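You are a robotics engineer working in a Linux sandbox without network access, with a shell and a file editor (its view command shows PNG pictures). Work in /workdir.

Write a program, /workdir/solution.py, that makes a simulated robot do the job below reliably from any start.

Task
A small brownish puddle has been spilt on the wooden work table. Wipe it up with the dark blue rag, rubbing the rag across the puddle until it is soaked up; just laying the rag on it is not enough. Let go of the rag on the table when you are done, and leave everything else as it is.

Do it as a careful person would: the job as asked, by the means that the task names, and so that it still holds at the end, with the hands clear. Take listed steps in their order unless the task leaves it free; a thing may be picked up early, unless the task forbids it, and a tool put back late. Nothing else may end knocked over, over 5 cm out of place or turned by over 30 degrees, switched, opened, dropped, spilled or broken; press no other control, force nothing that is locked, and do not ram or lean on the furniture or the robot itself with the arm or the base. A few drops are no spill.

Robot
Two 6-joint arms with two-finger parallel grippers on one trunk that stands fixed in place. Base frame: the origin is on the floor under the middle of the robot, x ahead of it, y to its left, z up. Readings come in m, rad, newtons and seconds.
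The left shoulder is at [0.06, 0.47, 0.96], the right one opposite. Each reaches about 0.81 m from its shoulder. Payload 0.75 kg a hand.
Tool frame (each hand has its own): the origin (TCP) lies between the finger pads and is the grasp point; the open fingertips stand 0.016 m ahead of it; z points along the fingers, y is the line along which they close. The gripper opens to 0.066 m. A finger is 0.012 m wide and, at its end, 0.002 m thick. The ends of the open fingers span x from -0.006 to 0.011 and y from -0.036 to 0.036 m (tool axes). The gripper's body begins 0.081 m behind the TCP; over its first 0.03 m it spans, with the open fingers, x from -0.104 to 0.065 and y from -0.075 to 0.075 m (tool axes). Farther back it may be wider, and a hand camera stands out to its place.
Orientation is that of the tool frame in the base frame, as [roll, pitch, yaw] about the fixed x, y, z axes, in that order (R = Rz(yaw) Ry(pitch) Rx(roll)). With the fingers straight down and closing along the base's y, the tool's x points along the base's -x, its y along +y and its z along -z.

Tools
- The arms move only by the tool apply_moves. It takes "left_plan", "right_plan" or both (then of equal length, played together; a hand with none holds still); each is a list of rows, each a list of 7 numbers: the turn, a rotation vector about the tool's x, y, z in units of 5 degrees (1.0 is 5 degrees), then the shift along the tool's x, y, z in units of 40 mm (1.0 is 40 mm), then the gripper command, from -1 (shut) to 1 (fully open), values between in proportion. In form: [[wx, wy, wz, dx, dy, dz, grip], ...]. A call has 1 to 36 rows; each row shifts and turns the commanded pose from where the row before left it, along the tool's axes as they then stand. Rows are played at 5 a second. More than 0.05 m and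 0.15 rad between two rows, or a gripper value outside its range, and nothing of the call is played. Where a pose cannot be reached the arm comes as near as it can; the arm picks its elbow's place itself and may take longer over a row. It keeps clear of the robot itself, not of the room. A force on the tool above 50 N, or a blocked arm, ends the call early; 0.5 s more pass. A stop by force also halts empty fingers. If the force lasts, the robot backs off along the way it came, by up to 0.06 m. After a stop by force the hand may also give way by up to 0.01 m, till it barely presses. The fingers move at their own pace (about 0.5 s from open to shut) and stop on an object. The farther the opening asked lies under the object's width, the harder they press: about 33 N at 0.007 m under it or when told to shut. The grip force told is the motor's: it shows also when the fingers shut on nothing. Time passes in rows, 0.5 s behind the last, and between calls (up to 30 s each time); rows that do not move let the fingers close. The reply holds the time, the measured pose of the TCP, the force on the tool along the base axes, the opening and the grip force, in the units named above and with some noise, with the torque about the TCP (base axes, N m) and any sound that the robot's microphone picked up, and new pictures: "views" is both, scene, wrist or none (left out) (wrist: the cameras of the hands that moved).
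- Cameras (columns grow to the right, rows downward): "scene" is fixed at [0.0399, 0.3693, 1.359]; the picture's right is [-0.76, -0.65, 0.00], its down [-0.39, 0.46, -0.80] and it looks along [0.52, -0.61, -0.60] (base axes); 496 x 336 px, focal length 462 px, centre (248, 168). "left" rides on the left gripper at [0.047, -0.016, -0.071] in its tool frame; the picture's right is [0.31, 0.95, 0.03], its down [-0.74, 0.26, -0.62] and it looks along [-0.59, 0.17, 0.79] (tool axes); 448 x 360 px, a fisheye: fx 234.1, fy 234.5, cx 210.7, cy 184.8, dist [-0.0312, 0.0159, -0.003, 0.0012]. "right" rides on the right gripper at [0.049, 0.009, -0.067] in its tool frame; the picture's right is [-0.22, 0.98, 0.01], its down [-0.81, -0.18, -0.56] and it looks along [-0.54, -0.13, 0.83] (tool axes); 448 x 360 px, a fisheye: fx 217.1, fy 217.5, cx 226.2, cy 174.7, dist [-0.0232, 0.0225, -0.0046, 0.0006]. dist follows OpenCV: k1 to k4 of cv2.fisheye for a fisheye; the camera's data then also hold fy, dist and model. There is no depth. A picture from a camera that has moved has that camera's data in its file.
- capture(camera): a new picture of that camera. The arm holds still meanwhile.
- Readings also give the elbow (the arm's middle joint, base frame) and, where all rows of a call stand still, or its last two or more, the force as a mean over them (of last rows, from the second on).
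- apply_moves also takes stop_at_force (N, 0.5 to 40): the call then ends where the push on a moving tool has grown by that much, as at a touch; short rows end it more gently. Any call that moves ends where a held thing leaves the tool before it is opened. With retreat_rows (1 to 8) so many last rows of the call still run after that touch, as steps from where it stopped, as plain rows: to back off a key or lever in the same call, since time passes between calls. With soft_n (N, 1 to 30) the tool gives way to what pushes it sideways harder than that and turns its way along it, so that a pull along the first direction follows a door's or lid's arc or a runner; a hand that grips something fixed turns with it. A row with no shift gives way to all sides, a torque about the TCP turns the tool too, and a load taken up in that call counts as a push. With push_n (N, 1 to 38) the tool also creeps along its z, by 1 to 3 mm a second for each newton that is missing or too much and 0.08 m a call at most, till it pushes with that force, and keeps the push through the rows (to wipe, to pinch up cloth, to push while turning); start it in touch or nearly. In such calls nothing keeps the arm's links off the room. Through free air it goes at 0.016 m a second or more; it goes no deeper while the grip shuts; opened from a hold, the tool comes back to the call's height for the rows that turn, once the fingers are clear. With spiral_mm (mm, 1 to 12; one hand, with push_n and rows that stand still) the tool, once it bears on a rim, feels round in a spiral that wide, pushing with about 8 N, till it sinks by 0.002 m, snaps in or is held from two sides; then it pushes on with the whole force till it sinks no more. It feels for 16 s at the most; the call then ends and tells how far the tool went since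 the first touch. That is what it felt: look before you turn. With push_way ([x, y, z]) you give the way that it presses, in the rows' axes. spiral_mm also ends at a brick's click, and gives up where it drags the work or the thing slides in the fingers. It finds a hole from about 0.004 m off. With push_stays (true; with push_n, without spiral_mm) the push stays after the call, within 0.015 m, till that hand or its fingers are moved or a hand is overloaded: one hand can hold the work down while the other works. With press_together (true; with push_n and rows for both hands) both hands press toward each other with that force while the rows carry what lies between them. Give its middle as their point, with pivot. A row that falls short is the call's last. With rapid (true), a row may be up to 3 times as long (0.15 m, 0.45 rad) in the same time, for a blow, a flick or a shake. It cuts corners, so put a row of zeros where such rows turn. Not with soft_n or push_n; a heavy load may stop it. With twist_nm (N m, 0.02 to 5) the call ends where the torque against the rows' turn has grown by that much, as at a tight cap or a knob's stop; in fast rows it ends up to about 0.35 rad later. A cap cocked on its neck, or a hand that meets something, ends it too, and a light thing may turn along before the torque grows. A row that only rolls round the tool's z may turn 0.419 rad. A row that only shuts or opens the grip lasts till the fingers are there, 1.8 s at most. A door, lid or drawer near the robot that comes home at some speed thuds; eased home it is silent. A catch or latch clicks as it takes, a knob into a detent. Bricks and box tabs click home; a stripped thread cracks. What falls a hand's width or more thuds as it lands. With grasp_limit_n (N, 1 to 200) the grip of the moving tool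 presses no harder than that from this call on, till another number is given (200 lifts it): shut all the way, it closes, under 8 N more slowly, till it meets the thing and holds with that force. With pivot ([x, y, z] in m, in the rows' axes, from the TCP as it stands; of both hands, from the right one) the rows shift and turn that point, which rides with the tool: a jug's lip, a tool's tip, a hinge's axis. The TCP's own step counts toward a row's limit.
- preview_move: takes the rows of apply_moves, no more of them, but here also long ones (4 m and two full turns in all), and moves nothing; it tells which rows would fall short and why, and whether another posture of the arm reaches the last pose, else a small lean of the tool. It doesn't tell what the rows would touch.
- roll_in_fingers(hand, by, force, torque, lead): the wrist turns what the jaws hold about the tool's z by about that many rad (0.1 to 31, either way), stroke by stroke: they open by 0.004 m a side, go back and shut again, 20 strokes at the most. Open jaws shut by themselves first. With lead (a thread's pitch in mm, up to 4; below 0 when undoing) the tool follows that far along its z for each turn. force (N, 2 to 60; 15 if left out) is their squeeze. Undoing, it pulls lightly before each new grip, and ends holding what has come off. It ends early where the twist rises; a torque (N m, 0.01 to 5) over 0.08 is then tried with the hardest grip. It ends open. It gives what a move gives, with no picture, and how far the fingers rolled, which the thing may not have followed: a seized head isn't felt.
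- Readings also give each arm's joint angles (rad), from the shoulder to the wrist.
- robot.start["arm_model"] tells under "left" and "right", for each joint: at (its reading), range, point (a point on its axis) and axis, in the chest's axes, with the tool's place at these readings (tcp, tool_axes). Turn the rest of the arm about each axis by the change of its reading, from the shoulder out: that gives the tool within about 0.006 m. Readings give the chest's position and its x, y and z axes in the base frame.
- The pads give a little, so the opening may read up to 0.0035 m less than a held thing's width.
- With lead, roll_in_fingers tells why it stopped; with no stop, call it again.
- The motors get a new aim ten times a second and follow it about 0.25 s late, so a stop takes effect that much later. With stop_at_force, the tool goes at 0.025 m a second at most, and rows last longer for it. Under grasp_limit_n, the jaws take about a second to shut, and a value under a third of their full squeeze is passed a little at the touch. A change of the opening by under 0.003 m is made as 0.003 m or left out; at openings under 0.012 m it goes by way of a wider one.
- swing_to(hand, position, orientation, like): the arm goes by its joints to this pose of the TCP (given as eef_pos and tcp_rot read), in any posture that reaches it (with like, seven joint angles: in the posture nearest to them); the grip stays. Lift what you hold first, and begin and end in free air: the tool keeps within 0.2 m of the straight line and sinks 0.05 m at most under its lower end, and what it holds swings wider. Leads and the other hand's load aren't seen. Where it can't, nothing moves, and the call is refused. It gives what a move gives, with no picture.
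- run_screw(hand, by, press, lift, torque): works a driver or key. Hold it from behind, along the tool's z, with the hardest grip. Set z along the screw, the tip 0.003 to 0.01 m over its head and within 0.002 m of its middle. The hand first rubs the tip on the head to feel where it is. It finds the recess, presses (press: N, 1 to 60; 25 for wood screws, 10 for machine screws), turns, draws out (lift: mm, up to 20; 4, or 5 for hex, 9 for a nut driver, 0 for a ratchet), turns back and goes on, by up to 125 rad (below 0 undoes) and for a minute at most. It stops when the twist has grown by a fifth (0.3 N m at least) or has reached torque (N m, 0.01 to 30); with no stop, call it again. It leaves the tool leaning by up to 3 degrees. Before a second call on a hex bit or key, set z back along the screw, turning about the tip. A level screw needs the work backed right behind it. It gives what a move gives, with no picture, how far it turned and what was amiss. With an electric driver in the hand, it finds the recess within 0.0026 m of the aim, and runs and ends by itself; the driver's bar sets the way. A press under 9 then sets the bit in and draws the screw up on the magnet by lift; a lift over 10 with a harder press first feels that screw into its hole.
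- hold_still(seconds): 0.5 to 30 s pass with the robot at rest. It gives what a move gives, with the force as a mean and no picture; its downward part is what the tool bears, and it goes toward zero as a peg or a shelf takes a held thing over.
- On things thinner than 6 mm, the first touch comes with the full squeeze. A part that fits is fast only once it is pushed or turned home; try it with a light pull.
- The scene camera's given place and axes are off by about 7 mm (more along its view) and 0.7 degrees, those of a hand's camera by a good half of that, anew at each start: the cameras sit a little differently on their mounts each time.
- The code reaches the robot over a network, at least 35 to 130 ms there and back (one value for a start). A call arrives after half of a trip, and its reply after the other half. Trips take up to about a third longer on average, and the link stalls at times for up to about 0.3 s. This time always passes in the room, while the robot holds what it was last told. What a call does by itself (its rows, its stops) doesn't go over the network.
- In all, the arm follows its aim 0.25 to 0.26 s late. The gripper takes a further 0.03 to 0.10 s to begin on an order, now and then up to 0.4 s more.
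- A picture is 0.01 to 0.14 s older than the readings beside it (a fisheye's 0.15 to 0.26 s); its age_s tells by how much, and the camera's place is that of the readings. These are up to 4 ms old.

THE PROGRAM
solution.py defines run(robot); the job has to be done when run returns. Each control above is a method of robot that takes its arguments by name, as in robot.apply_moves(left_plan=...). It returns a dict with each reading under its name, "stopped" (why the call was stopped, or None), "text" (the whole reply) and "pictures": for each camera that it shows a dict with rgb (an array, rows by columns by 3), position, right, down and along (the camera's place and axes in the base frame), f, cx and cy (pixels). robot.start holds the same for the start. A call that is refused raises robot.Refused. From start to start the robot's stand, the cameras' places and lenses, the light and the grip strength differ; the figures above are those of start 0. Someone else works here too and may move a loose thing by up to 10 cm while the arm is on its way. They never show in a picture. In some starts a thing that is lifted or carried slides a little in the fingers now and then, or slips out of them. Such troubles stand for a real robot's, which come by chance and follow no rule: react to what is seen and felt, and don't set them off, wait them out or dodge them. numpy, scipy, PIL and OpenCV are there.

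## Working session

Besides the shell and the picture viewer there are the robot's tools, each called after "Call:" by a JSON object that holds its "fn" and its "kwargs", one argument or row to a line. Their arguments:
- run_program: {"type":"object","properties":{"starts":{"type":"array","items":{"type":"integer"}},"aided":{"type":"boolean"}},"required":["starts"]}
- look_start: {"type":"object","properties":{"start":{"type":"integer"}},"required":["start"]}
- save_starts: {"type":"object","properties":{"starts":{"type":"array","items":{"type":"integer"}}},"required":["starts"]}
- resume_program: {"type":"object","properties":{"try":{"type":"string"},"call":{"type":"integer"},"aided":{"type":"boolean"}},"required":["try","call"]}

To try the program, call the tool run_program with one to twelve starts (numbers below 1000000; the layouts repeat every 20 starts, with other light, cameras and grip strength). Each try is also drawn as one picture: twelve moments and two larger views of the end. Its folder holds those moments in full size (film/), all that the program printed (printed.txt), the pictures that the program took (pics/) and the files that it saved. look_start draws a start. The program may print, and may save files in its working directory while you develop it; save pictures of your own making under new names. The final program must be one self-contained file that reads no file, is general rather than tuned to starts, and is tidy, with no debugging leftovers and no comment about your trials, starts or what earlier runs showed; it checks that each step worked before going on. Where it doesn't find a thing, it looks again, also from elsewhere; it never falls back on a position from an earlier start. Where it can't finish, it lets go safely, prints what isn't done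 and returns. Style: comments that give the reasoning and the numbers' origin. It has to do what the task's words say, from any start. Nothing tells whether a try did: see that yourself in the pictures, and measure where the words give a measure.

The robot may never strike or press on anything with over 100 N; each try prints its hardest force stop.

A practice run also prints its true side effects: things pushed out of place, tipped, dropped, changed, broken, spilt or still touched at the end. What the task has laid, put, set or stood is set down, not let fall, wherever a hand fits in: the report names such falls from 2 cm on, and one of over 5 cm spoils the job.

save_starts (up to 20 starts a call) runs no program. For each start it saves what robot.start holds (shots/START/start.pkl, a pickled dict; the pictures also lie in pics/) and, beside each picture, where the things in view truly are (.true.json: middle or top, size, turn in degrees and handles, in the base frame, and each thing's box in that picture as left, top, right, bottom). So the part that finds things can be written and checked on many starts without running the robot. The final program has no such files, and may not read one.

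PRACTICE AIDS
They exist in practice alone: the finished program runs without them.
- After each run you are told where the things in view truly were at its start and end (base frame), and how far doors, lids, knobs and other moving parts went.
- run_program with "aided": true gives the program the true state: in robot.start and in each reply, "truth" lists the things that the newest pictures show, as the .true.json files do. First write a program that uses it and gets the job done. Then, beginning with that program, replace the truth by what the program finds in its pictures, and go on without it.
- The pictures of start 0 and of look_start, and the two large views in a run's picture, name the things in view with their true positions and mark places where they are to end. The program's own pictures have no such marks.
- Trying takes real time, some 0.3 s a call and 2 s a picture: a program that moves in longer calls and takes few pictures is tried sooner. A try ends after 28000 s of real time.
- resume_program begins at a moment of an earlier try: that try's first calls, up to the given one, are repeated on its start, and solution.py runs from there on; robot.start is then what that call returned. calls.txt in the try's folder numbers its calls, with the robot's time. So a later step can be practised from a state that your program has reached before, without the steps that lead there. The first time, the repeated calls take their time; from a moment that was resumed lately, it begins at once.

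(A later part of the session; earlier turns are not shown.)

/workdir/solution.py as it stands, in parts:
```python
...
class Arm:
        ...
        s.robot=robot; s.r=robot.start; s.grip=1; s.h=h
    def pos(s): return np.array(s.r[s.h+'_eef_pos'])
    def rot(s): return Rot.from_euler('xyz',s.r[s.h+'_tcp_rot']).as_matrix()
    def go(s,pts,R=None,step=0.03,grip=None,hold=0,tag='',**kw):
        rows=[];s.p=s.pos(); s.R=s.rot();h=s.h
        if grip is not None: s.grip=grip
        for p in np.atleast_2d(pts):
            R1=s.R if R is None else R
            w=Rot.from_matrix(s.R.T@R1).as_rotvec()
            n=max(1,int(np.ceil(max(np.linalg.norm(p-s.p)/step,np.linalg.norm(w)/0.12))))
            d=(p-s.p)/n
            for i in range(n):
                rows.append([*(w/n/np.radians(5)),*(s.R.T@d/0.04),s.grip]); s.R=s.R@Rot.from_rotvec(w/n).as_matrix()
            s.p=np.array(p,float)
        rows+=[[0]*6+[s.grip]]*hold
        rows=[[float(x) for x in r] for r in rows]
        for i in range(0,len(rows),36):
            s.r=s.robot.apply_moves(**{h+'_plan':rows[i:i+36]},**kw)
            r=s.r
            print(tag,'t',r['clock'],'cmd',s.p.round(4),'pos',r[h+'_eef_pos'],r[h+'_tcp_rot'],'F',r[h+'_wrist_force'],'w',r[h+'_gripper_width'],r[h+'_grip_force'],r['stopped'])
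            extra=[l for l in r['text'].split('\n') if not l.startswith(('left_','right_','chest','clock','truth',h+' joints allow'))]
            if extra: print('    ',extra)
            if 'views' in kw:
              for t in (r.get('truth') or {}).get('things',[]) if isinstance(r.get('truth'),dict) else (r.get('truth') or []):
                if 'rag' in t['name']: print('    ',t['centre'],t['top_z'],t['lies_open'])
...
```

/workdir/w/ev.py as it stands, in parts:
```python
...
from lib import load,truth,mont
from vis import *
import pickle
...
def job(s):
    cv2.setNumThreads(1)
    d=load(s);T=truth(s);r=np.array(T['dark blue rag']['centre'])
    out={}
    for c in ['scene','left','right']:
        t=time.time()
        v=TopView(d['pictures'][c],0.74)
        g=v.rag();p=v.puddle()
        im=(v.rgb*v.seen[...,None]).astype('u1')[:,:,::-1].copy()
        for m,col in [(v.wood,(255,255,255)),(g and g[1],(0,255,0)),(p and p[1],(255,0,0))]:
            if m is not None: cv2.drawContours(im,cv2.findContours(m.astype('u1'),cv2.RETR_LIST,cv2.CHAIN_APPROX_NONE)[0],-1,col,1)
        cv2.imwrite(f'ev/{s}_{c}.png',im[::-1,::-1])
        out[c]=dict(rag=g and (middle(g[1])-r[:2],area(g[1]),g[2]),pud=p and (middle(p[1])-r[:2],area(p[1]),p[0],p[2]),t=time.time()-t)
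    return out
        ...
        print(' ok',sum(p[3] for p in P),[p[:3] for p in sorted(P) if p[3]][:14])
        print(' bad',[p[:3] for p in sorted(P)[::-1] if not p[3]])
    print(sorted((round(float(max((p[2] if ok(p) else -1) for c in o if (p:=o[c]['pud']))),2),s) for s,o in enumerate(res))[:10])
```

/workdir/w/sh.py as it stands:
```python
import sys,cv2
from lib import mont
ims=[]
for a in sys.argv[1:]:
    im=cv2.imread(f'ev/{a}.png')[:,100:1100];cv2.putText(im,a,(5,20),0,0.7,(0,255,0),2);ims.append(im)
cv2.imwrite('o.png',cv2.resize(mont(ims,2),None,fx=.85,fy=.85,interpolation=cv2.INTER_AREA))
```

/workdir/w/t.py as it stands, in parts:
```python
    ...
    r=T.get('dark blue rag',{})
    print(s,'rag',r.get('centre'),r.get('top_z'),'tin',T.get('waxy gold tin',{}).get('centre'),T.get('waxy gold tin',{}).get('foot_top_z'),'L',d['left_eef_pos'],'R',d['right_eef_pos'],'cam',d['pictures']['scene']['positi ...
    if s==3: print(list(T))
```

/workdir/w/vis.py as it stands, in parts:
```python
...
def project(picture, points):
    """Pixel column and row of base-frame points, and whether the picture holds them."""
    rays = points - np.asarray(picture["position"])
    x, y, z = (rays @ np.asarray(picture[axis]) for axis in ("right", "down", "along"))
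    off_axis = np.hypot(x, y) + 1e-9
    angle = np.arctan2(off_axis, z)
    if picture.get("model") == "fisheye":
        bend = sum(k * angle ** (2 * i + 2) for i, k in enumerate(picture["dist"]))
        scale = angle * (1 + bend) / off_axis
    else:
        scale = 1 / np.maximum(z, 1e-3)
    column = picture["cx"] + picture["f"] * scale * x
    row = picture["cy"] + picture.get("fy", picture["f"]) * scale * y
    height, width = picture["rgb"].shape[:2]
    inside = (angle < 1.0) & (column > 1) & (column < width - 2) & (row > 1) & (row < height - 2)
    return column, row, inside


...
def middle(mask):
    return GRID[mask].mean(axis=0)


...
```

View /workdir/w/o.png

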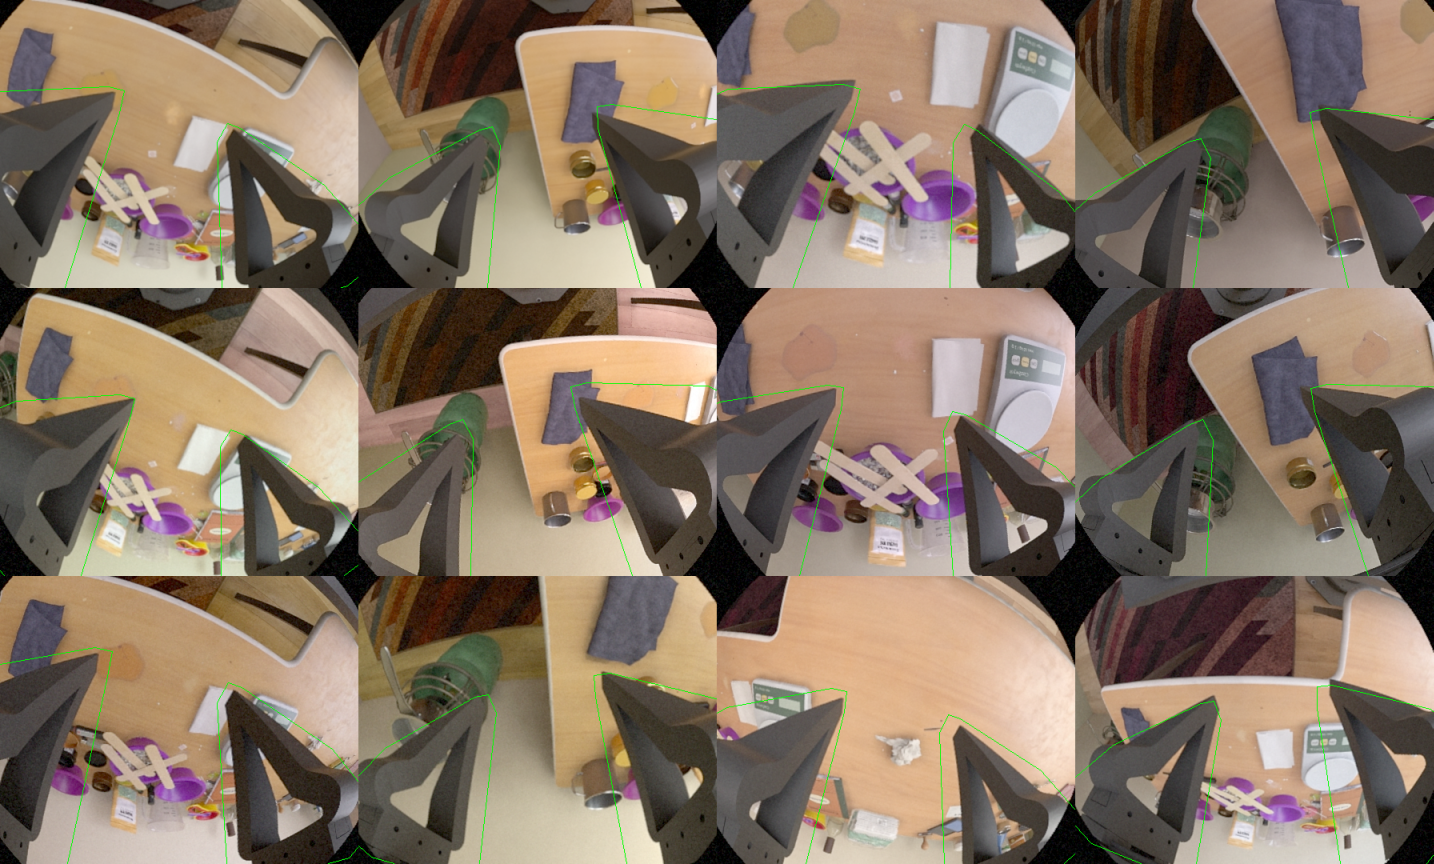

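```bash
cd /workdir/w; cat > core.py <<'E'
"""Wipe a puddle off the table with the dark blue rag.

Every picture is redrawn as a map of the table top, in which the rag is a blue
patch and the puddle a closed rim on smooth wood. One hand pinches the rag, rubs
it across the puddle, lays it aside and looks at the place. It goes over the
place again while anything wet shows. The rag stays on the table all the time,
so that it cannot fall if it slips from the fingers.
"""
from collections import namedtuple

import cv2
import numpy as np
from scipy import ndimage
from scipy.spatial.transform import Rotation

# Lengths are in m, angles in rad and forces in N, all in the base frame.
UP = np.array([0.0, 0.0, 1.0])
DESK_HEIGHT = 0.74      # a standard table; replaced by the felt height at the first touch
TOUCH_HEIGHT = 0.023    # TCP over the table in touch: 16 mm of fingertip and the folded rag
HOVER_HEIGHT = 0.075    # clears a bunched rag with 1 cm of sag and 1 cm of height error
LOOK_HEIGHT = 0.20      # the hand camera then has about 0.25 m of table in clear view
MAX_LEAN = np.radians(38)   # the gripper's body then stays 4 cm over the table
PINCH_PUSH = 7.0        # enough for the fingertips to carry the cloth along as they shut
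RUB_PUSH = 4.0          # the arm adds some newtons of joint friction to this
HELD_OPENING = 0.002    # a fold of the rag is thicker; empty fingers shut to zero
FINGER_ROOM = 0.07      # shut fingers are 4 cm from their axis at most; 3 cm for errors
RAG_ROOM = 0.11         # half the rag's length and a little more
SURE_RIM = 0.8          # rim score: a whole rim gives about 1, grain and clutter about 0.6
OPEN, SHUT = 1.0, -1.0

CELL = 0.002            # a map cell is about one camera pixel on the table
GRID = np.stack(np.meshgrid(np.arange(0.16, 0.90, CELL), np.arange(-1.15, 1.15, CELL),
                            indexing="ij"), axis=-1)    # all that the two arms reach

Sighting = namedtuple("Sighting", "score mask centre view")


class Unfinished(Exception):
    """The job cannot go on; the message says why."""


# ---------------------------------------------------------------- maps

def disc(radius):
    size = 2 * int(round(radius / CELL)) + 1
    return cv2.getStructuringElement(cv2.MORPH_ELLIPSE, (size, size))


def grow(mask, radius):
    return cv2.dilate(mask.astype(np.uint8), disc(radius)) > 0


def shrink(mask, radius):
    return cv2.erode(mask.astype(np.uint8), disc(radius)) > 0


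def blur(image, sigma):
    return cv2.GaussianBlur(image.astype(np.float32), (0, 0), sigma / CELL)


def area(mask):
    return mask.sum() * CELL ** 2


def depth(mask):
    """How far each cell lies inside the mask."""
    return cv2.distanceTransform(mask.astype(np.uint8), cv2.DIST_L2, 5) * CELL


def distance_from(point):
    return np.linalg.norm(GRID - point[:2], axis=-1)


def best_cell(scores):
    return GRID.reshape(-1, 2)[np.argmax(scores)]


def cell_of(points):
    index = np.rint((np.asarray(points) - GRID[0, 0]) / CELL).astype(int)
    index = np.clip(index, 0, np.array(GRID.shape[:2]) - 1)
    return index[..., 0], index[..., 1]


def blobs(mask, least_area):
    count, labels, stats, _ = cv2.connectedComponentsWithStats(mask.astype(np.uint8), connectivity=4)
    return [labels == i for i in range(1, count)
            if stats[i, cv2.CC_STAT_AREA] * CELL ** 2 >= least_area]


def oddness(samples, noise):
    """Mahalanobis distance of colour samples from the plainest 85 % of them, in medians."""
    samples = samples - np.median(samples, axis=0)
    plain = np.ones(len(samples), bool)
    for _ in range(3):
        weight = np.linalg.inv(np.cov(samples[plain].T) + noise ** 2 * np.eye(3))
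        distance = np.sqrt(np.sum(samples @ weight * samples, axis=1))
        plain = distance <= np.percentile(distance, 85)
    return distance / (np.median(distance) + 1e-9)


# ---------------------------------------------------------------- seeing

def project(picture, points):
    """Pixel column and row of points, and whether they lie in the picture."""
    rays = points - np.asarray(picture["position"])
    x, y, z = (rays @ np.asarray(picture[axis]) for axis in ("right", "down", "along"))
    off_axis = np.hypot(x, y) + 1e-9
    angle = np.arctan2(off_axis, z)
    if picture.get("model") == "fisheye":
        bend = sum(k * angle ** (2 * i + 2) for i, k in enumerate(picture["dist"]))
        scale = angle * (1 + bend) / off_axis
    else:
        scale = 1 / np.maximum(z, 1e-3)
    column = picture["cx"] + picture["f"] * scale * x
    row = picture["cy"] + picture.get("fy", picture["f"]) * scale * y
    height, width = picture["rgb"].shape[:2]
    # The fisheyes' image circle ends a little beyond 1 rad from the axis.
    inside = (angle < 1.0) & (column > 1) & (column < width - 2) & (row > 1) & (row < height - 2)
    return column.astype(np.float32), row.astype(np.float32), inside


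def tool_pose(reading, side):
    return (np.array(reading[side + "_eef_pos"]),
            Rotation.from_euler("xyz", reading[side + "_tcp_rot"]).as_matrix())


def finger_pixels(reading, side):
    """The part of a hand's picture that its own fingers may cover."""
    picture = reading["pictures"][side]
    position, axes = tool_pose(reading, side)
    inner = reading[side + "_gripper_width"] / 2
    # A finger's outline at its tip, middle and root: z, x from, x to, thickness in y.
    sections = [(0.019, -0.006, 0.008, 0.006), (-0.03, -0.018, 0.02, 0.036),
                (-0.075, -0.024, 0.028, 0.05)]
    mask = np.zeros(picture["rgb"].shape[:2], np.uint8)
    for sign in (-1, 1):
        corners = np.array([(x, sign * (inner + y), z) for z, *xs, thickness in sections
                            for x in xs for y in (0, thickness)])
        column, row, _ = project(picture, corners @ axes.T + position)
        cv2.fillConvexPoly(mask, cv2.convexHull(np.column_stack([column, row]).astype(np.int32)), 1)
    # The camera's 4 mm of mounting error make about 10 pixels at the fingertips.
    return cv2.dilate(mask, cv2.getStructuringElement(cv2.MORPH_ELLIPSE, (21, 21)))


class TopView:
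    """One picture, redrawn as a map of the table's plane."""

    def __init__(self, reading, camera, table_z):
        picture = reading["pictures"][camera]
        self.camera, self.table_z = camera, table_z
        self.eye = np.asarray(picture["position"])
        column, row, self.seen = project(picture, np.dstack([GRID, np.full(GRID.shape[:2], table_z)]))
        rgb = cv2.remap(np.asarray(picture["rgb"], np.float32), column, row, cv2.INTER_LINEAR,
                        borderMode=cv2.BORDER_REPLICATE)
        # In logarithms, differences between the channels don't depend on the brightness.
        self.colour = np.log(rgb + 4)
        red, green, blue = np.moveaxis(blur(self.colour, CELL), -1, 0)
        self.light, self.blueness = (red + green + blue) / 3, blue - green
        # Wood is bright (over 55 of 255) and warm; the rag is dim and bluish, but not purple.
        self.wood = self.seen & (self.light > 4.1) & (red - green > 0.03) & (red - blue > 0.18)
        if camera != "scene":
            fingers = cv2.remap(finger_pixels(reading, camera), column, row, cv2.INTER_NEAREST) > 0
            self.seen &= ~fingers | shrink(self.wood, 0.006)
            self.wood &= self.seen
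        self.cloth = (self.seen & (self.light > 3.3) & (self.light < 4.9) & (red - green < 0.3)
                      & (self.blueness > 0.03) & (self.blueness < 0.55))

    def raised(self, points, z):
        """Where the things drawn at these map points are, if they lie at height z."""
        return self.eye[:2] + (points - self.eye[:2]) * (self.eye[2] - z) / (self.eye[2] - self.table_z)

    def error_at(self, point):
        """Likely error of a place: 0.7 degrees for the scene camera, 3 for a hand's."""
        height = self.eye[2] - self.table_z
        lever = height + np.sum((point - self.eye[:2]) ** 2) / height
        return np.hypot(0.007, lever * np.radians(0.7 if self.camera == "scene" else 3))

    def find_rag(self):
        """The largest blue patch of a rag's size that has brighter wood around it."""
        found = []
        for blob in blobs(grow(shrink(self.cloth, 0.006), 0.006), 0.002):
            # Under bluish light the grey robot passes as cloth, but the rag is bluer still.
            level = np.percentile(self.blueness[blob], 80)
            blob = ndimage.binary_fill_holes(blob & (blur(self.blueness, 0.003) > level - 0.14))
            for part in blobs(grow(shrink(blob, 0.008), 0.010), 0.002):
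                border = grow(part, 0.018) & ~grow(part, 0.012)
                brighter = self.light > np.median(self.light[part]) + 0.25
                on_wood = (self.wood & brighter)[border].mean()
                if on_wood > 0.4 and level > 0.08 and area(part) < 0.045:
                    score = on_wood * min(area(part) / 0.018, 1)     # the flat rag is 0.018 m2
                    found.append(Sighting(score, part, GRID[part].mean(axis=0), self))
        return max(found, key=lambda rag: rag.score, default=None)

    def edge_maps(self, top, ways):
        """For each direction, how far the colour's slope stands out of the wood's grain."""
        slope_x, slope_y = (slope[top] for slope in np.gradient(blur(self.colour, CELL), axis=(0, 1)))
        maps = np.zeros((len(ways), *top.shape), np.float32)
        for edges, way in zip(maps, ways):
            # Grain stays under about 1.4 medians (0); three times that is a clear edge (1).
            strength = oddness(way[0] * slope_x + way[1] * slope_y, noise=0.0005)
            edges[top] = np.log(np.clip(strength / 1.4, 1, 4)) / np.log(3)
        return maps

    def find_puddle(self):
        """The best closed rim on smooth wood; the liquid itself can be as brown as the table."""
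        top = shrink(grow(self.wood, 0.006), 0.012) & shrink(self.seen, 0.004)  # bridges glints
        centres = GRID[::5, ::5][shrink(top, 0.012)[::5, ::5]]
        if len(centres) < 50:
            return None
        angles = np.arange(32) * np.pi / 16
        ways = np.column_stack([np.cos(angles), np.sin(angles)])
        radii = np.arange(0.022, 0.08, CELL)
        maps = self.edge_maps(top, ways[:16])
        rough = np.where(top, maps.mean(axis=0), np.where(self.seen, 0.8, 0.4))
        spokes = np.stack([maps[i % 16][cell_of(centres[:, None] + radii[:, None] * way)]
                           for i, way in enumerate(ways)])
        likely = np.argsort(blur(rough, 0.05)[cell_of(centres)] - spokes.max(axis=2).mean(axis=0))[:200]
        rims, scores = closed_rims(spokes[:, likely])
        outlines = centres[likely] + radii[rims][..., None] * ways[:, None]
        # Lids stand among other things, whereas the wood around a puddle is smooth.
        scores -= np.mean([rough[cell_of(outlines + gap * ways[:, None])]
                           for gap in (0.015, 0.025, 0.035, 0.045)], axis=(0, 1))
        # Old stains and lids measure less than 7 cm across.
        scores -= 40 * np.clip(0.034 - radii[rims].mean(axis=0), 0, None)
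        corners = np.column_stack(cell_of(outlines[:, scores.argmax()])[::-1]).astype(np.int32)
        mask = cv2.fillPoly(np.zeros(top.shape, np.uint8), [corners], 1) > 0
        return Sighting(scores.max(), mask, GRID[mask].mean(axis=0), self)

    def find_things(self, puddle=None):
        """All that is neither bare table, rag nor puddle. Pale things show by their edges."""
        sharp = np.hypot(*np.gradient(self.light)) > 0.025
        things = shrink(self.seen, 0.004) & (~self.wood | sharp)
        for known in (self.find_rag(), puddle):
            if known:
                things &= ~grow(known.mask, 0.016)
        # Specks of wax, with their edges, are smaller than 3 cm2.
        return np.any([np.zeros_like(things), *blobs(things, 3e-4)], axis=0)


def closed_rims(spokes):
    """For edge strengths [direction, centre, radius], each centre's best smooth ring.

    Returns its radius index per direction, and its mean strength less the cost of its
    bends. The search goes round twice and keeps the middle lap, which closes on itself.
    """
    directions, centres, radii = spokes.shape
    bend_cost = 0.03 * np.subtract.outer(np.arange(radii), np.arange(radii)) ** 2
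    total, came_from = np.zeros((centres, radii)), []
    for spoke in np.concatenate([spokes, spokes]):
        options = total[:, None, :] - bend_cost
        came_from.append(options.argmax(axis=2))
        total = options.max(axis=2) + spoke
    path = [total.argmax(axis=1)]
    for step in came_from[:0:-1]:
        path.insert(0, step[np.arange(centres), path[0]])
    half = directions // 2
    rims = np.roll(path[half:half + directions], half, axis=0)
    strength = np.take_along_axis(spokes, rims[..., None], axis=2)[..., 0]
    return rims, (strength - bend_cost[rims, np.roll(rims, 1, axis=0)].clip(0, 3)).mean(axis=0)


# ---------------------------------------------------------------- moving

class Arm:
    """One arm. Its joints are soft, so every move is reckoned from the measured pose."""

    def __init__(self, robot, side):
        self.robot, self.side = robot, side
        self.reading, self.grip = robot.start, OPEN
        model = robot.start["arm_model"][side]
        shoulder, elbow, wrist = np.array(model["point"])[[1, 3, 5]]
        self.shoulder = shoulder + robot.start["chest position"]
        self.hand_length = np.linalg.norm(model["tcp"] - wrist)
        # 2 cm short of the full stretch, since the command runs ahead of the tool.
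        self.wrist_reach = np.linalg.norm(elbow - shoulder) + np.linalg.norm(wrist - elbow) - 0.02
        self.camera_place = self.axes.T @ (robot.start["pictures"][side]["position"] - self.position)

    @property
    def position(self):
        return tool_pose(self.reading, self.side)[0]

    @property
    def axes(self):
        return tool_pose(self.reading, self.side)[1]

    @property
    def holds(self):
        return self.grip == SHUT and self.reading[self.side + "_gripper_width"] > HELD_OPENING

    def span(self, place):
        return np.linalg.norm(place[:2] - self.shoulder[:2])

    def outward(self, place):
        return (place[:2] - self.shoulder[:2]) / self.span(place)

    def reach(self, z, lean):
        """How far out from the shoulder the TCP gets at this height and lean."""
        rise = z + self.hand_length * np.cos(lean) - self.shoulder[2]
        return np.sqrt(self.wrist_reach ** 2 - rise ** 2) + self.hand_length * np.sin(lean)

    def lean_for(self, span, z):
        leans = np.linspace(0, MAX_LEAN, 20)
        return np.interp(span, self.reach(z, leans), leans)

    def axes_at(self, place, lean):
        """Fingers down and leaning away from the shoulder, with both tips level."""
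        out = np.append(self.outward(place), 0)
        along, across = np.sin(lean) * out - np.cos(lean) * UP, np.cross(UP, out)
        return np.column_stack([np.cross(across, along), across, along])

    def play(self, rows, **options):
        plan = [[*map(float, row), self.grip] for row in rows]
        for first in range(0, len(plan), 36):
            self.reading = self.robot.apply_moves(**{self.side + "_plan": plan[first:first + 36]},
                                                  **options)
            if self.reading["stopped"]:
                raise Unfinished(f"the {self.side} arm was stopped ({self.reading['stopped']})")

    def move_to(self, target, axes=None, step=0.025, within=0.012):
        """Go straight through free air, and make up for what friction holds back."""
        goal_axes = self.axes if axes is None else axes
        for _ in range(4):
            shift, now = target - self.position, self.axes
            turn = Rotation.from_matrix(now.T @ goal_axes).as_rotvec()
            count = 1 + int(max(np.linalg.norm(shift) / step, np.linalg.norm(turn) / 0.1))
            rows = []
            for _ in range(count):
                rows.append([*turn / count / np.radians(5), *now.T @ shift / count / 0.04])
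                now = now @ Rotation.from_rotvec(turn / count).as_matrix()
            self.play(rows + [np.zeros(6)])
            if np.linalg.norm(target - self.position) < within:
                return
        if np.linalg.norm(target - self.position) > 0.03:
            raise Unfinished(f"the {self.side} hand does not get to {np.round(target, 2)}")

    def press(self, shifts, force):
        """Play level shifts (x, y), one a row, while pushing straight down."""
        for part in np.array_split(shifts, 1 + (len(shifts) - 1) // 36):
            to_tool = self.axes.T
            self.play([[0, 0, 0, *to_tool @ np.append(shift, 0) / 0.04] for shift in part],
                      push_n=force, push_way=(to_tool @ -UP).tolist())

    def touch_down(self, force):
        """Sink under a set push till the hand comes to rest."""
        for _ in range(8):
            before = self.position[2]
            self.press(np.zeros((8, 2)), force)
            if before - self.position[2] < 0.004:    # in free air these rows sink 25 mm
                return
        raise Unfinished("the hand finds no table under it")

    def slide(self, places, force, step=0.012):
        """Slide over the table through these places, at 6 cm/s."""
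        shifts = []
        for leg in np.diff([self.position[:2], *places], axis=0):
            count = 1 + int(np.linalg.norm(leg) / step)
            shifts += [leg / count] * count
        self.press(np.array(shifts), force)

    def rise_to(self, z, within=0.012):
        self.move_to(np.append(self.position[:2], z), step=0.015, within=within)

    def open(self):
        self.grip = OPEN
        self.play(np.zeros((4, 6)))

    def view(self, table_z):
        # The rows let the arm settle, since a picture is a quarter of a second old.
        self.play(np.zeros((2, 6)), views="wrist")
        return TopView(self.reading, self.side, table_z)


# ---------------------------------------------------------------- the job

class Job:
    def __init__(self, robot):
        self.robot = robot
        self.arms = [Arm(robot, "left"), Arm(robot, "right")]
        self.table_z = DESK_HEIGHT
        self.wiped = False

    def nearest_arm(self, place):
        return min(self.arms, key=lambda arm: arm.span(place))

    def other(self, arm):
        return self.arms[arm is self.arms[0]]

    def over(self, place, height):
        return np.append(place[:2], self.table_z + height)

    def make_room(self, arm, place):
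        """Draw the idle hand back before its own shoulder if it is near the work."""
        idle = self.other(arm)
        rest = idle.shoulder + [0.27, 0, 0.06]
        if np.linalg.norm(idle.position[:2] - place) < 0.45 and np.linalg.norm(idle.position - rest) > 0.05:
            idle.move_to(rest, idle.axes_at(rest, 0), within=0.03)

    def look_at(self, arm, place):
        """Bring a place into the hand camera's clear view, just short of the fingertips."""
        self.make_room(arm, place)
        axes = arm.axes_at(place, 0)
        span = np.clip(arm.span(place) - 0.03, 0.25, arm.reach(self.table_z + LOOK_HEIGHT, 0))
        # The camera sits to one side, so the gap between the fingers shows the other side.
        stand = arm.shoulder[:2] + span * arm.outward(place) + 1.5 * arm.camera_place[1] * axes[:2, 1]
        arm.move_to(self.over(stand, LOOK_HEIGHT), axes)
        return arm.view(self.table_z)

    def search_places(self, near):
        """Places to look at, a view's width apart, the nearest ones first."""
        places = [np.array([x, y]) for x in (0.42, 0.56) for y in np.arange(-0.8, 0.81, 0.2)]
        return sorted(places, key=lambda place: np.linalg.norm(place - near))

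    def locate_rag(self, views, near):
        """Roughly where the rag is, from these views or else from a search."""
        rags = [rag for view in views if (rag := view.find_rag())]
        if rags:
            return max(rags, key=lambda rag: rag.score / rag.view.error_at(rag.centre)).centre
        for place in self.search_places(near):
            if rag := self.look_at(self.nearest_arm(place), place).find_rag():
                return rag.centre
        raise Unfinished("no dark blue rag is to be seen")

    def locate_puddle(self, views, near):
        """Sightings of the puddle: first a close one by the nearer hand, then those that agree."""
        guesses = sorted((puddle for view in views if (puddle := view.find_puddle())),
                         key=lambda puddle: -puddle.score)
        places = [guess.centre for guess in guesses if guess.score > SURE_RIM]
        for place in places + self.search_places(near):
            for _ in range(2):
                puddle = self.look_at(self.nearest_arm(place), place).find_puddle()
                if not puddle or puddle.score < 0.8 * SURE_RIM:
                    break
                if puddle.score > SURE_RIM and np.linalg.norm(puddle.centre - place) < 0.045:
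                    return [puddle] + [guess for guess in guesses if guess.score > SURE_RIM
                                       and np.linalg.norm(guess.centre - puddle.centre) < 0.06]
                place = puddle.centre
        raise Unfinished("no puddle is to be seen")

    def puddle_centre(self):
        """The mean of the sightings at the table's known height, weighted by their errors."""
        return np.average([seen.view.raised(seen.centre, self.table_z) for seen in self.sightings], axis=0,
                          weights=[seen.view.error_at(seen.centre) ** -2 for seen in self.sightings])

    def pinch_place(self, arm, rag):
        """The reachable point nearest to the rag's middle, well inside its edge; or None."""
        inside = depth(rag.mask)
        spans = distance_from(arm.shoulder)
        usable = (inside > 0.6 * inside.max()) & (spans < arm.reach(self.table_z + HOVER_HEIGHT, MAX_LEAN))
        if not usable.any():
            return None
        # Pressing makes the soft arm slide about 1 cm outward.
        aim = rag.centre - 0.012 * arm.outward(rag.centre)
        return best_cell(np.where(usable, -distance_from(aim), -np.inf))

    def rag_shift(self, rag, view):
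        """The shift that lays the rag's outline best on a closer view, and the share that then fits."""
        near = distance_from(rag.centre) < 0.14
        now = (view.cloth & near).astype(np.float32) - (view.wood & near)
        before = rag.mask.astype(np.float32) - (rag.view.wood & ~rag.mask)
        most = int(0.05 / CELL)
        fit = cv2.matchTemplate(np.pad(now, most), before, cv2.TM_CCORR)
        common = cv2.matchTemplate(np.pad(abs(now), most), abs(before), cv2.TM_CCORR)
        shifts = (np.moveaxis(np.indices(fit.shape), 0, -1) - most) * CELL
        share = fit / np.maximum(common, 500)
        best = np.unravel_index(np.argmax(share - 2 * np.linalg.norm(shifts, axis=-1)), fit.shape)
        return shifts[best], share[best] if area(view.cloth & near) > 0.002 else 0

    def take_rag(self, arm):
        """Pinch up a fold in the rag's middle. False if it lies beyond this arm's reach."""
        for _ in range(6):
            rag = self.look_at(arm, self.rag_place).find_rag()
            if not rag:
                scene = TopView(self.robot.capture(camera="scene"), "scene", self.table_z)
                self.rag_place = self.locate_rag([scene], self.rag_place)
                continue
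            off_centre = np.linalg.norm(rag.centre - self.rag_place) > 0.05
            self.rag_place = rag.centre
            if off_centre:      # it has been moved and may be only partly in view
                continue
            self.bare = (self.bare | rag.view.seen) & ~rag.view.find_things(self.sightings[0])
            place = self.pinch_place(arm, rag)
            if place is None:
                return False
            lean = arm.lean_for(arm.span(place) + 0.005, self.table_z + HOVER_HEIGHT)
            arm.move_to(self.over(place, HOVER_HEIGHT), arm.axes_at(place, lean))
            shift, fit = self.rag_shift(rag, arm.view(self.table_z))
            if np.linalg.norm(shift) > 0.04 or fit < 0.6:      # moved while the arm was on its way
                self.rag_place = rag.centre + shift
                continue
            arm.grip = 0.7      # 56 mm open: both tips land on the rag
            arm.touch_down(PINCH_PUSH)
            felt_z = arm.position[2] - TOUCH_HEIGHT
            arm.grip = SHUT
            arm.press(np.zeros((6, 2)), PINCH_PUSH)
            if arm.holds:
                self.table_z = felt_z
                return True
            self.let_go(arm)
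        raise Unfinished("the rag could not be picked up")

    def let_go(self, arm):
        arm.open()
        arm.rise_to(self.table_z + 0.11, within=0.025)

    def free_place(self, arm, centre):
        """Bare table beside the wiped place, as near as may be to where the rag lay."""
        usable = ((distance_from(centre) > 0.165)
                  & (distance_from(arm.shoulder) < arm.reach(self.table_z + HOVER_HEIGHT, MAX_LEAN)))
        scores = np.minimum(depth(self.bare), RAG_ROOM) - 0.3 * distance_from(self.rag_home)
        return best_cell(np.where(usable, scores, -np.inf))

    def lean_to_reach(self, arm, places):
        """Ease off the table and take the lean that reaches all these places."""
        lean = arm.lean_for(max(arm.span(place) for place in places) + 0.005, self.table_z + HOVER_HEIGHT)
        arm.rise_to(self.table_z + TOUCH_HEIGHT + 0.012, within=0.009)
        arm.move_to(arm.position, arm.axes_at(arm.position, lean))

    def strokes(self, radius, heading):
        """Back-and-forth lanes over a disc round the puddle, cut short where things stand."""
        puddle = self.sightings[0]
        along = np.array([np.cos(heading), np.sin(heading)])
        across = np.array([-along[1], along[0]])
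        lanes = []
        for offset in np.linspace(-1, 1, 7) * (radius - 0.01):
            line = offset * across + np.linspace(-1, 1, 41)[:, None] * np.sqrt(radius ** 2 - offset ** 2) * along
            runs, count = ndimage.label(self.room[cell_of(puddle.centre + line)] > FINGER_ROOM)
            if count:
                line = line[runs == 1 + np.bincount(runs)[1:].argmax()]
                lanes.append(self.puddle_centre() + line[[0, -1] if len(lanes) % 2 else [-1, 0]])
        return lanes

    def rub(self, arm):
        """Rub the rag across the puddle. False if the fingers lose it."""
        puddle, centre = self.sightings[0], self.puddle_centre()
        radius = distance_from(puddle.centre)[puddle.mask].max()
        way = centre - arm.position[:2]
        heading = np.arctan2(way[1], way[0])
        self.lean_to_reach(arm, [arm.position, centre + (radius + 0.02) * arm.outward(centre)])
        arm.move_to(self.over(centre, TOUCH_HEIGHT + 0.012), step=0.015, within=0.02)
        arm.touch_down(RUB_PUSH)
        for size, turn in PASSES:
            lanes = self.strokes(radius + size, heading + turn)
            for first in range(0, len(lanes), 2):
                if not arm.holds:
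                    return False
                arm.slide(np.concatenate(lanes[first:first + 2]), RUB_PUSH)
        arm.slide([centre], RUB_PUSH)
        return arm.holds

    def lay_down(self, arm, place):
        self.lean_to_reach(arm, [arm.position, place])
        arm.move_to(self.over(place, TOUCH_HEIGHT + 0.012), step=0.015, within=0.02)
        arm.touch_down(1.0)

    def work(self):
        views = [TopView(self.robot.start, camera, self.table_z) for camera in ("scene", "left", "right")]
        self.rag_home = self.rag_place = self.locate_rag(views, near=np.array([0.45, 0.0]))
        self.sightings = self.locate_puddle(views, near=self.rag_place)
        puddle = self.sightings[0]
        things = puddle.view.find_things(puddle)
        self.bare = puddle.view.seen & ~things
        drawn = GRID[things]
        for height in np.arange(0.01, 0.061, 0.01):
            things[cell_of(puddle.view.raised(drawn, self.table_z + height))] = True
        self.room = depth(~things)
        arm = self.nearest_arm(puddle.centre)
        for _ in range(1):
            if not self.take_rag(arm):
                raise Unfinished("out of reach")
            self.rub(arm)
            self.lay_down(arm, self.free_place(arm, self.puddle_centre()))
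            self.rag_place = arm.position[:2]
            self.let_go(arm)
            view = self.look_at(arm, self.puddle_centre())
            self.robot.capture(camera="scene")

PASSES = [(0.0, 0), (0.02, np.pi / 2), (0.02, 0)]


def run(robot):
    job = Job(robot)
    try:
        job.work()
    except (Unfinished, robot.Refused) as trouble:
        print(f"Not done: {trouble}.")
E
cat > tail.py <<'E'

# ---- development logging
import pickle as _pk
_run=run
def _short(x):
    if isinstance(x,Sighting): return f'S({x.view.camera} {x.score:.2f} {x.centre.round(3)} {area(x.mask)*1e4:.0f})'
    if isinstance(x,(list,tuple)): return '['+' '.join(_short(y) for y in x)+']'
    if isinstance(x,np.ndarray): return str(x.round(3)).replace('\n','') if x.size<30 else f'mask{area(x)*1e4:.1f}'
    return str(x)[:40]
def _trace(c,n):
    if not hasattr(c,n): return
    f=getattr(c,n)
    def g(*a,**k):
        r=f(*a,**k); _LOG.append(f'  {n} -> {_short(r)}'); return r
    setattr(c,n,g)
_LOG=[]
for _n in ['find_rag','find_puddle']: _trace(TopView,_n)
for _n in ['locate_rag','locate_puddle','pinch_place','rag_shift','take_rag','free_place','strokes','rub','wet_spots','inspect']: _trace(Job,_n)
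class _Spy:
    def __init__(s,r): s.r=r; s.start=r.start; s.Refused=r.Refused; s.keep=[r.start]
    def capture(s,**k):
        r=s.r.capture(**k); s.keep.append(r); return r
    def apply_moves(s,**k):
        r=s.r.apply_moves(**k); h='left' if 'left_plan' in k else 'right'
        extra=[l[:150] for l in r['text'].split('\n') if not l.startswith(('left_','right_','chest','clock','truth',h+' joints allow'))]
        _LOG.append(f"{h[0]} t{r['clock']} n{len(k[h+'_plan'])} push{k.get('push_n')} {r[h+'_eef_pos']} {r[h+'_tcp_rot']} F{r[h+'_wrist_force']} w{r[h+'_gripper_width']} {r['stopped'] or ''} {extra or ''} {'PIC%d'%len(s.keep) if r.get('pictures') else ''}")
        if r.get('pictures'): s.keep.append(r)
        return r
def run(robot):
    s=_Spy(robot); _LOG.clear()
    try: _run(s)
    finally:
        _pk.dump(s.keep,open('keep.pkl','wb')); open('log.txt','w').write('\n'.join(_LOG)+'\n')
E
cat core.py tail.py > ../solution.py
python3 - <<'E'
s=open('ev.py').read()
s=s.replace("from vis import *","from core import *").replace("TopView(d['pictures'][c],0.74)","TopView(d,c,0.74)").replace("v.rag()","v.find_rag()").replace("v.puddle()","v.find_puddle()")
s=s.replace("v.rgb*","(np.exp(v.colour)-4).clip(0,255)*").replace("middle(g[1])","g[2]").replace("area(g[1]),g[2]","area(g[1]),g[0]").replace("middle(p[1])","p[2]").replace("p[0],p[2])","p[0],0)")
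s=s.replace("if not p[3]])","if not p[3]][:8])")
open('ev.py','w').write(s)
E
OMP_NUM_THREADS=1 python3 ev.py
```

```text
scene
 rag none []
 rag >4cm []
 ok 74 [(0.59, 29, 50), (0.62, 56, 57), (0.68, 11, 49), (0.74, 68, 39), (0.75, 78, 58), (0.81, 7, 70), (0.81, 61, 44), (0.87, 44, 53), (0.9, 46, 56), (0.91, 77, 67), (0.94, 1, 50), (0.94, 14, 69), (0.94, 25, 52), (0.97, 62, 58)]
 bad [(0.88, 57, 46), (0.81, 13, 36), (0.79, 64, 36), (0.73, 76, 44), (0.72, 24, 44), (0.53, 48, 40)]
left
 rag none [3, 5, 7, 14, 17, 23, 25, 27, 32, 34, 37, 38, 43, 47, 48, 50, 54, 56, 57, 63, 67, 69, 70, 72, 74, 77]
 rag >4cm [(10, 49, 76, 0.3), (11, 59, 66, 0.2), (12, 57, 70, 0.2), (16, 53, 92, 0.4), (26, 52, 52, 0.2), (30, 47, 130, 0.4), (33, 50, 75, 0.3), (36, 61, 91, 0.4), (39, 54, 81, 0.3), (40, 58, 63, 0.2), (51, 42, 126, 0.4), (52, 47, 43, 0.1), (53, 52, 40, 0.1), (65, 48, 126, 0.4), (66, 69, 29, 0.1), (71, 62, 73, 0.3), (73, 60, 31, 0.1), (76, 48, 93, 0.4), (79, 52, 102, 0.4)]
 ok 57 [(0.76, 22, 60), (0.81, 24, 51), (0.82, 60, 35), (0.84, 20, 58), (0.85, 45, 67), (0.88, 48, 56), (0.89, 26, 46), (0.89, 59, 47), (0.91, 30, 68), (0.91, 33, 50), (0.91, 36, 46), (0.92, 1, 54), (0.93, 61, 46), (0.94, 15, 50)]
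 bad [(1.08, 16, 45), (1.03, 63, 62), (0.98, 50, 43), (0.97, 54, 65), (0.97, 8, 48), (0.92, 47, 74), (0.88, 14, 59), (0.87, 43, 68)]
right
 rag none [14, 17, 34, 37, 54, 57, 67, 74, 77]
 rag >4cm [(3, 47, 142, 0.6), (7, 68, 129, 0.6), (8, 64, 72, 0.3), (10, 60, 34, 0.1), (23, 66, 35, 0.1), (27, 84, 100, 0.4), (29, 40, 86, 0.4), (30, 52, 86, 0.3), (36, 62, 69, 0.3), (43, 66, 38, 0.1), (46, 72, 68, 0.3), (47, 130, 45, 0.2), (48, 55, 90, 0.3), (56, 54, 72, 0.3), (59, 67, 46, 0.2), (60, 53, 76, 0.3), (63, 52, 50, 0.2), (70, 67, 48, 0.1), (73, 49, 72, 0.3)]
 ok 56 [(0.59, 29, 42), (0.71, 56, 37), (0.73, 6, 51), (0.73, 20, 62), (0.75, 30, 53), (0.76, 7, 63), (0.76, 73, 47), (0.77, 22, 57), (0.8, 36, 43), (0.82, 55, 43), (0.82, 74, 58), (0.83, 31, 46), (0.84, 34, 72), (0.85, 38, 54)]
 bad [(0.87, 54, 133), (0.81, 42, 69), (0.78, 46, 47), (0.77, 63, 115), (0.77, 23, 119), (0.74, 43, 66), (0.72, 28, 47), (0.7, 71, 34)]
[(-1.0, 13), (-1.0, 57), (0.81, 7), (0.88, 48), (0.93, 61), (0.95, 56), (0.99, 22), (1.04, 46), (1.04, 75), (1.05, 6)]
```

```bash
cd /workdir/w; python3 sh.py 16_left 63_left 50_left 54_left 8_left 57_scene
```

```text
(no output)
```

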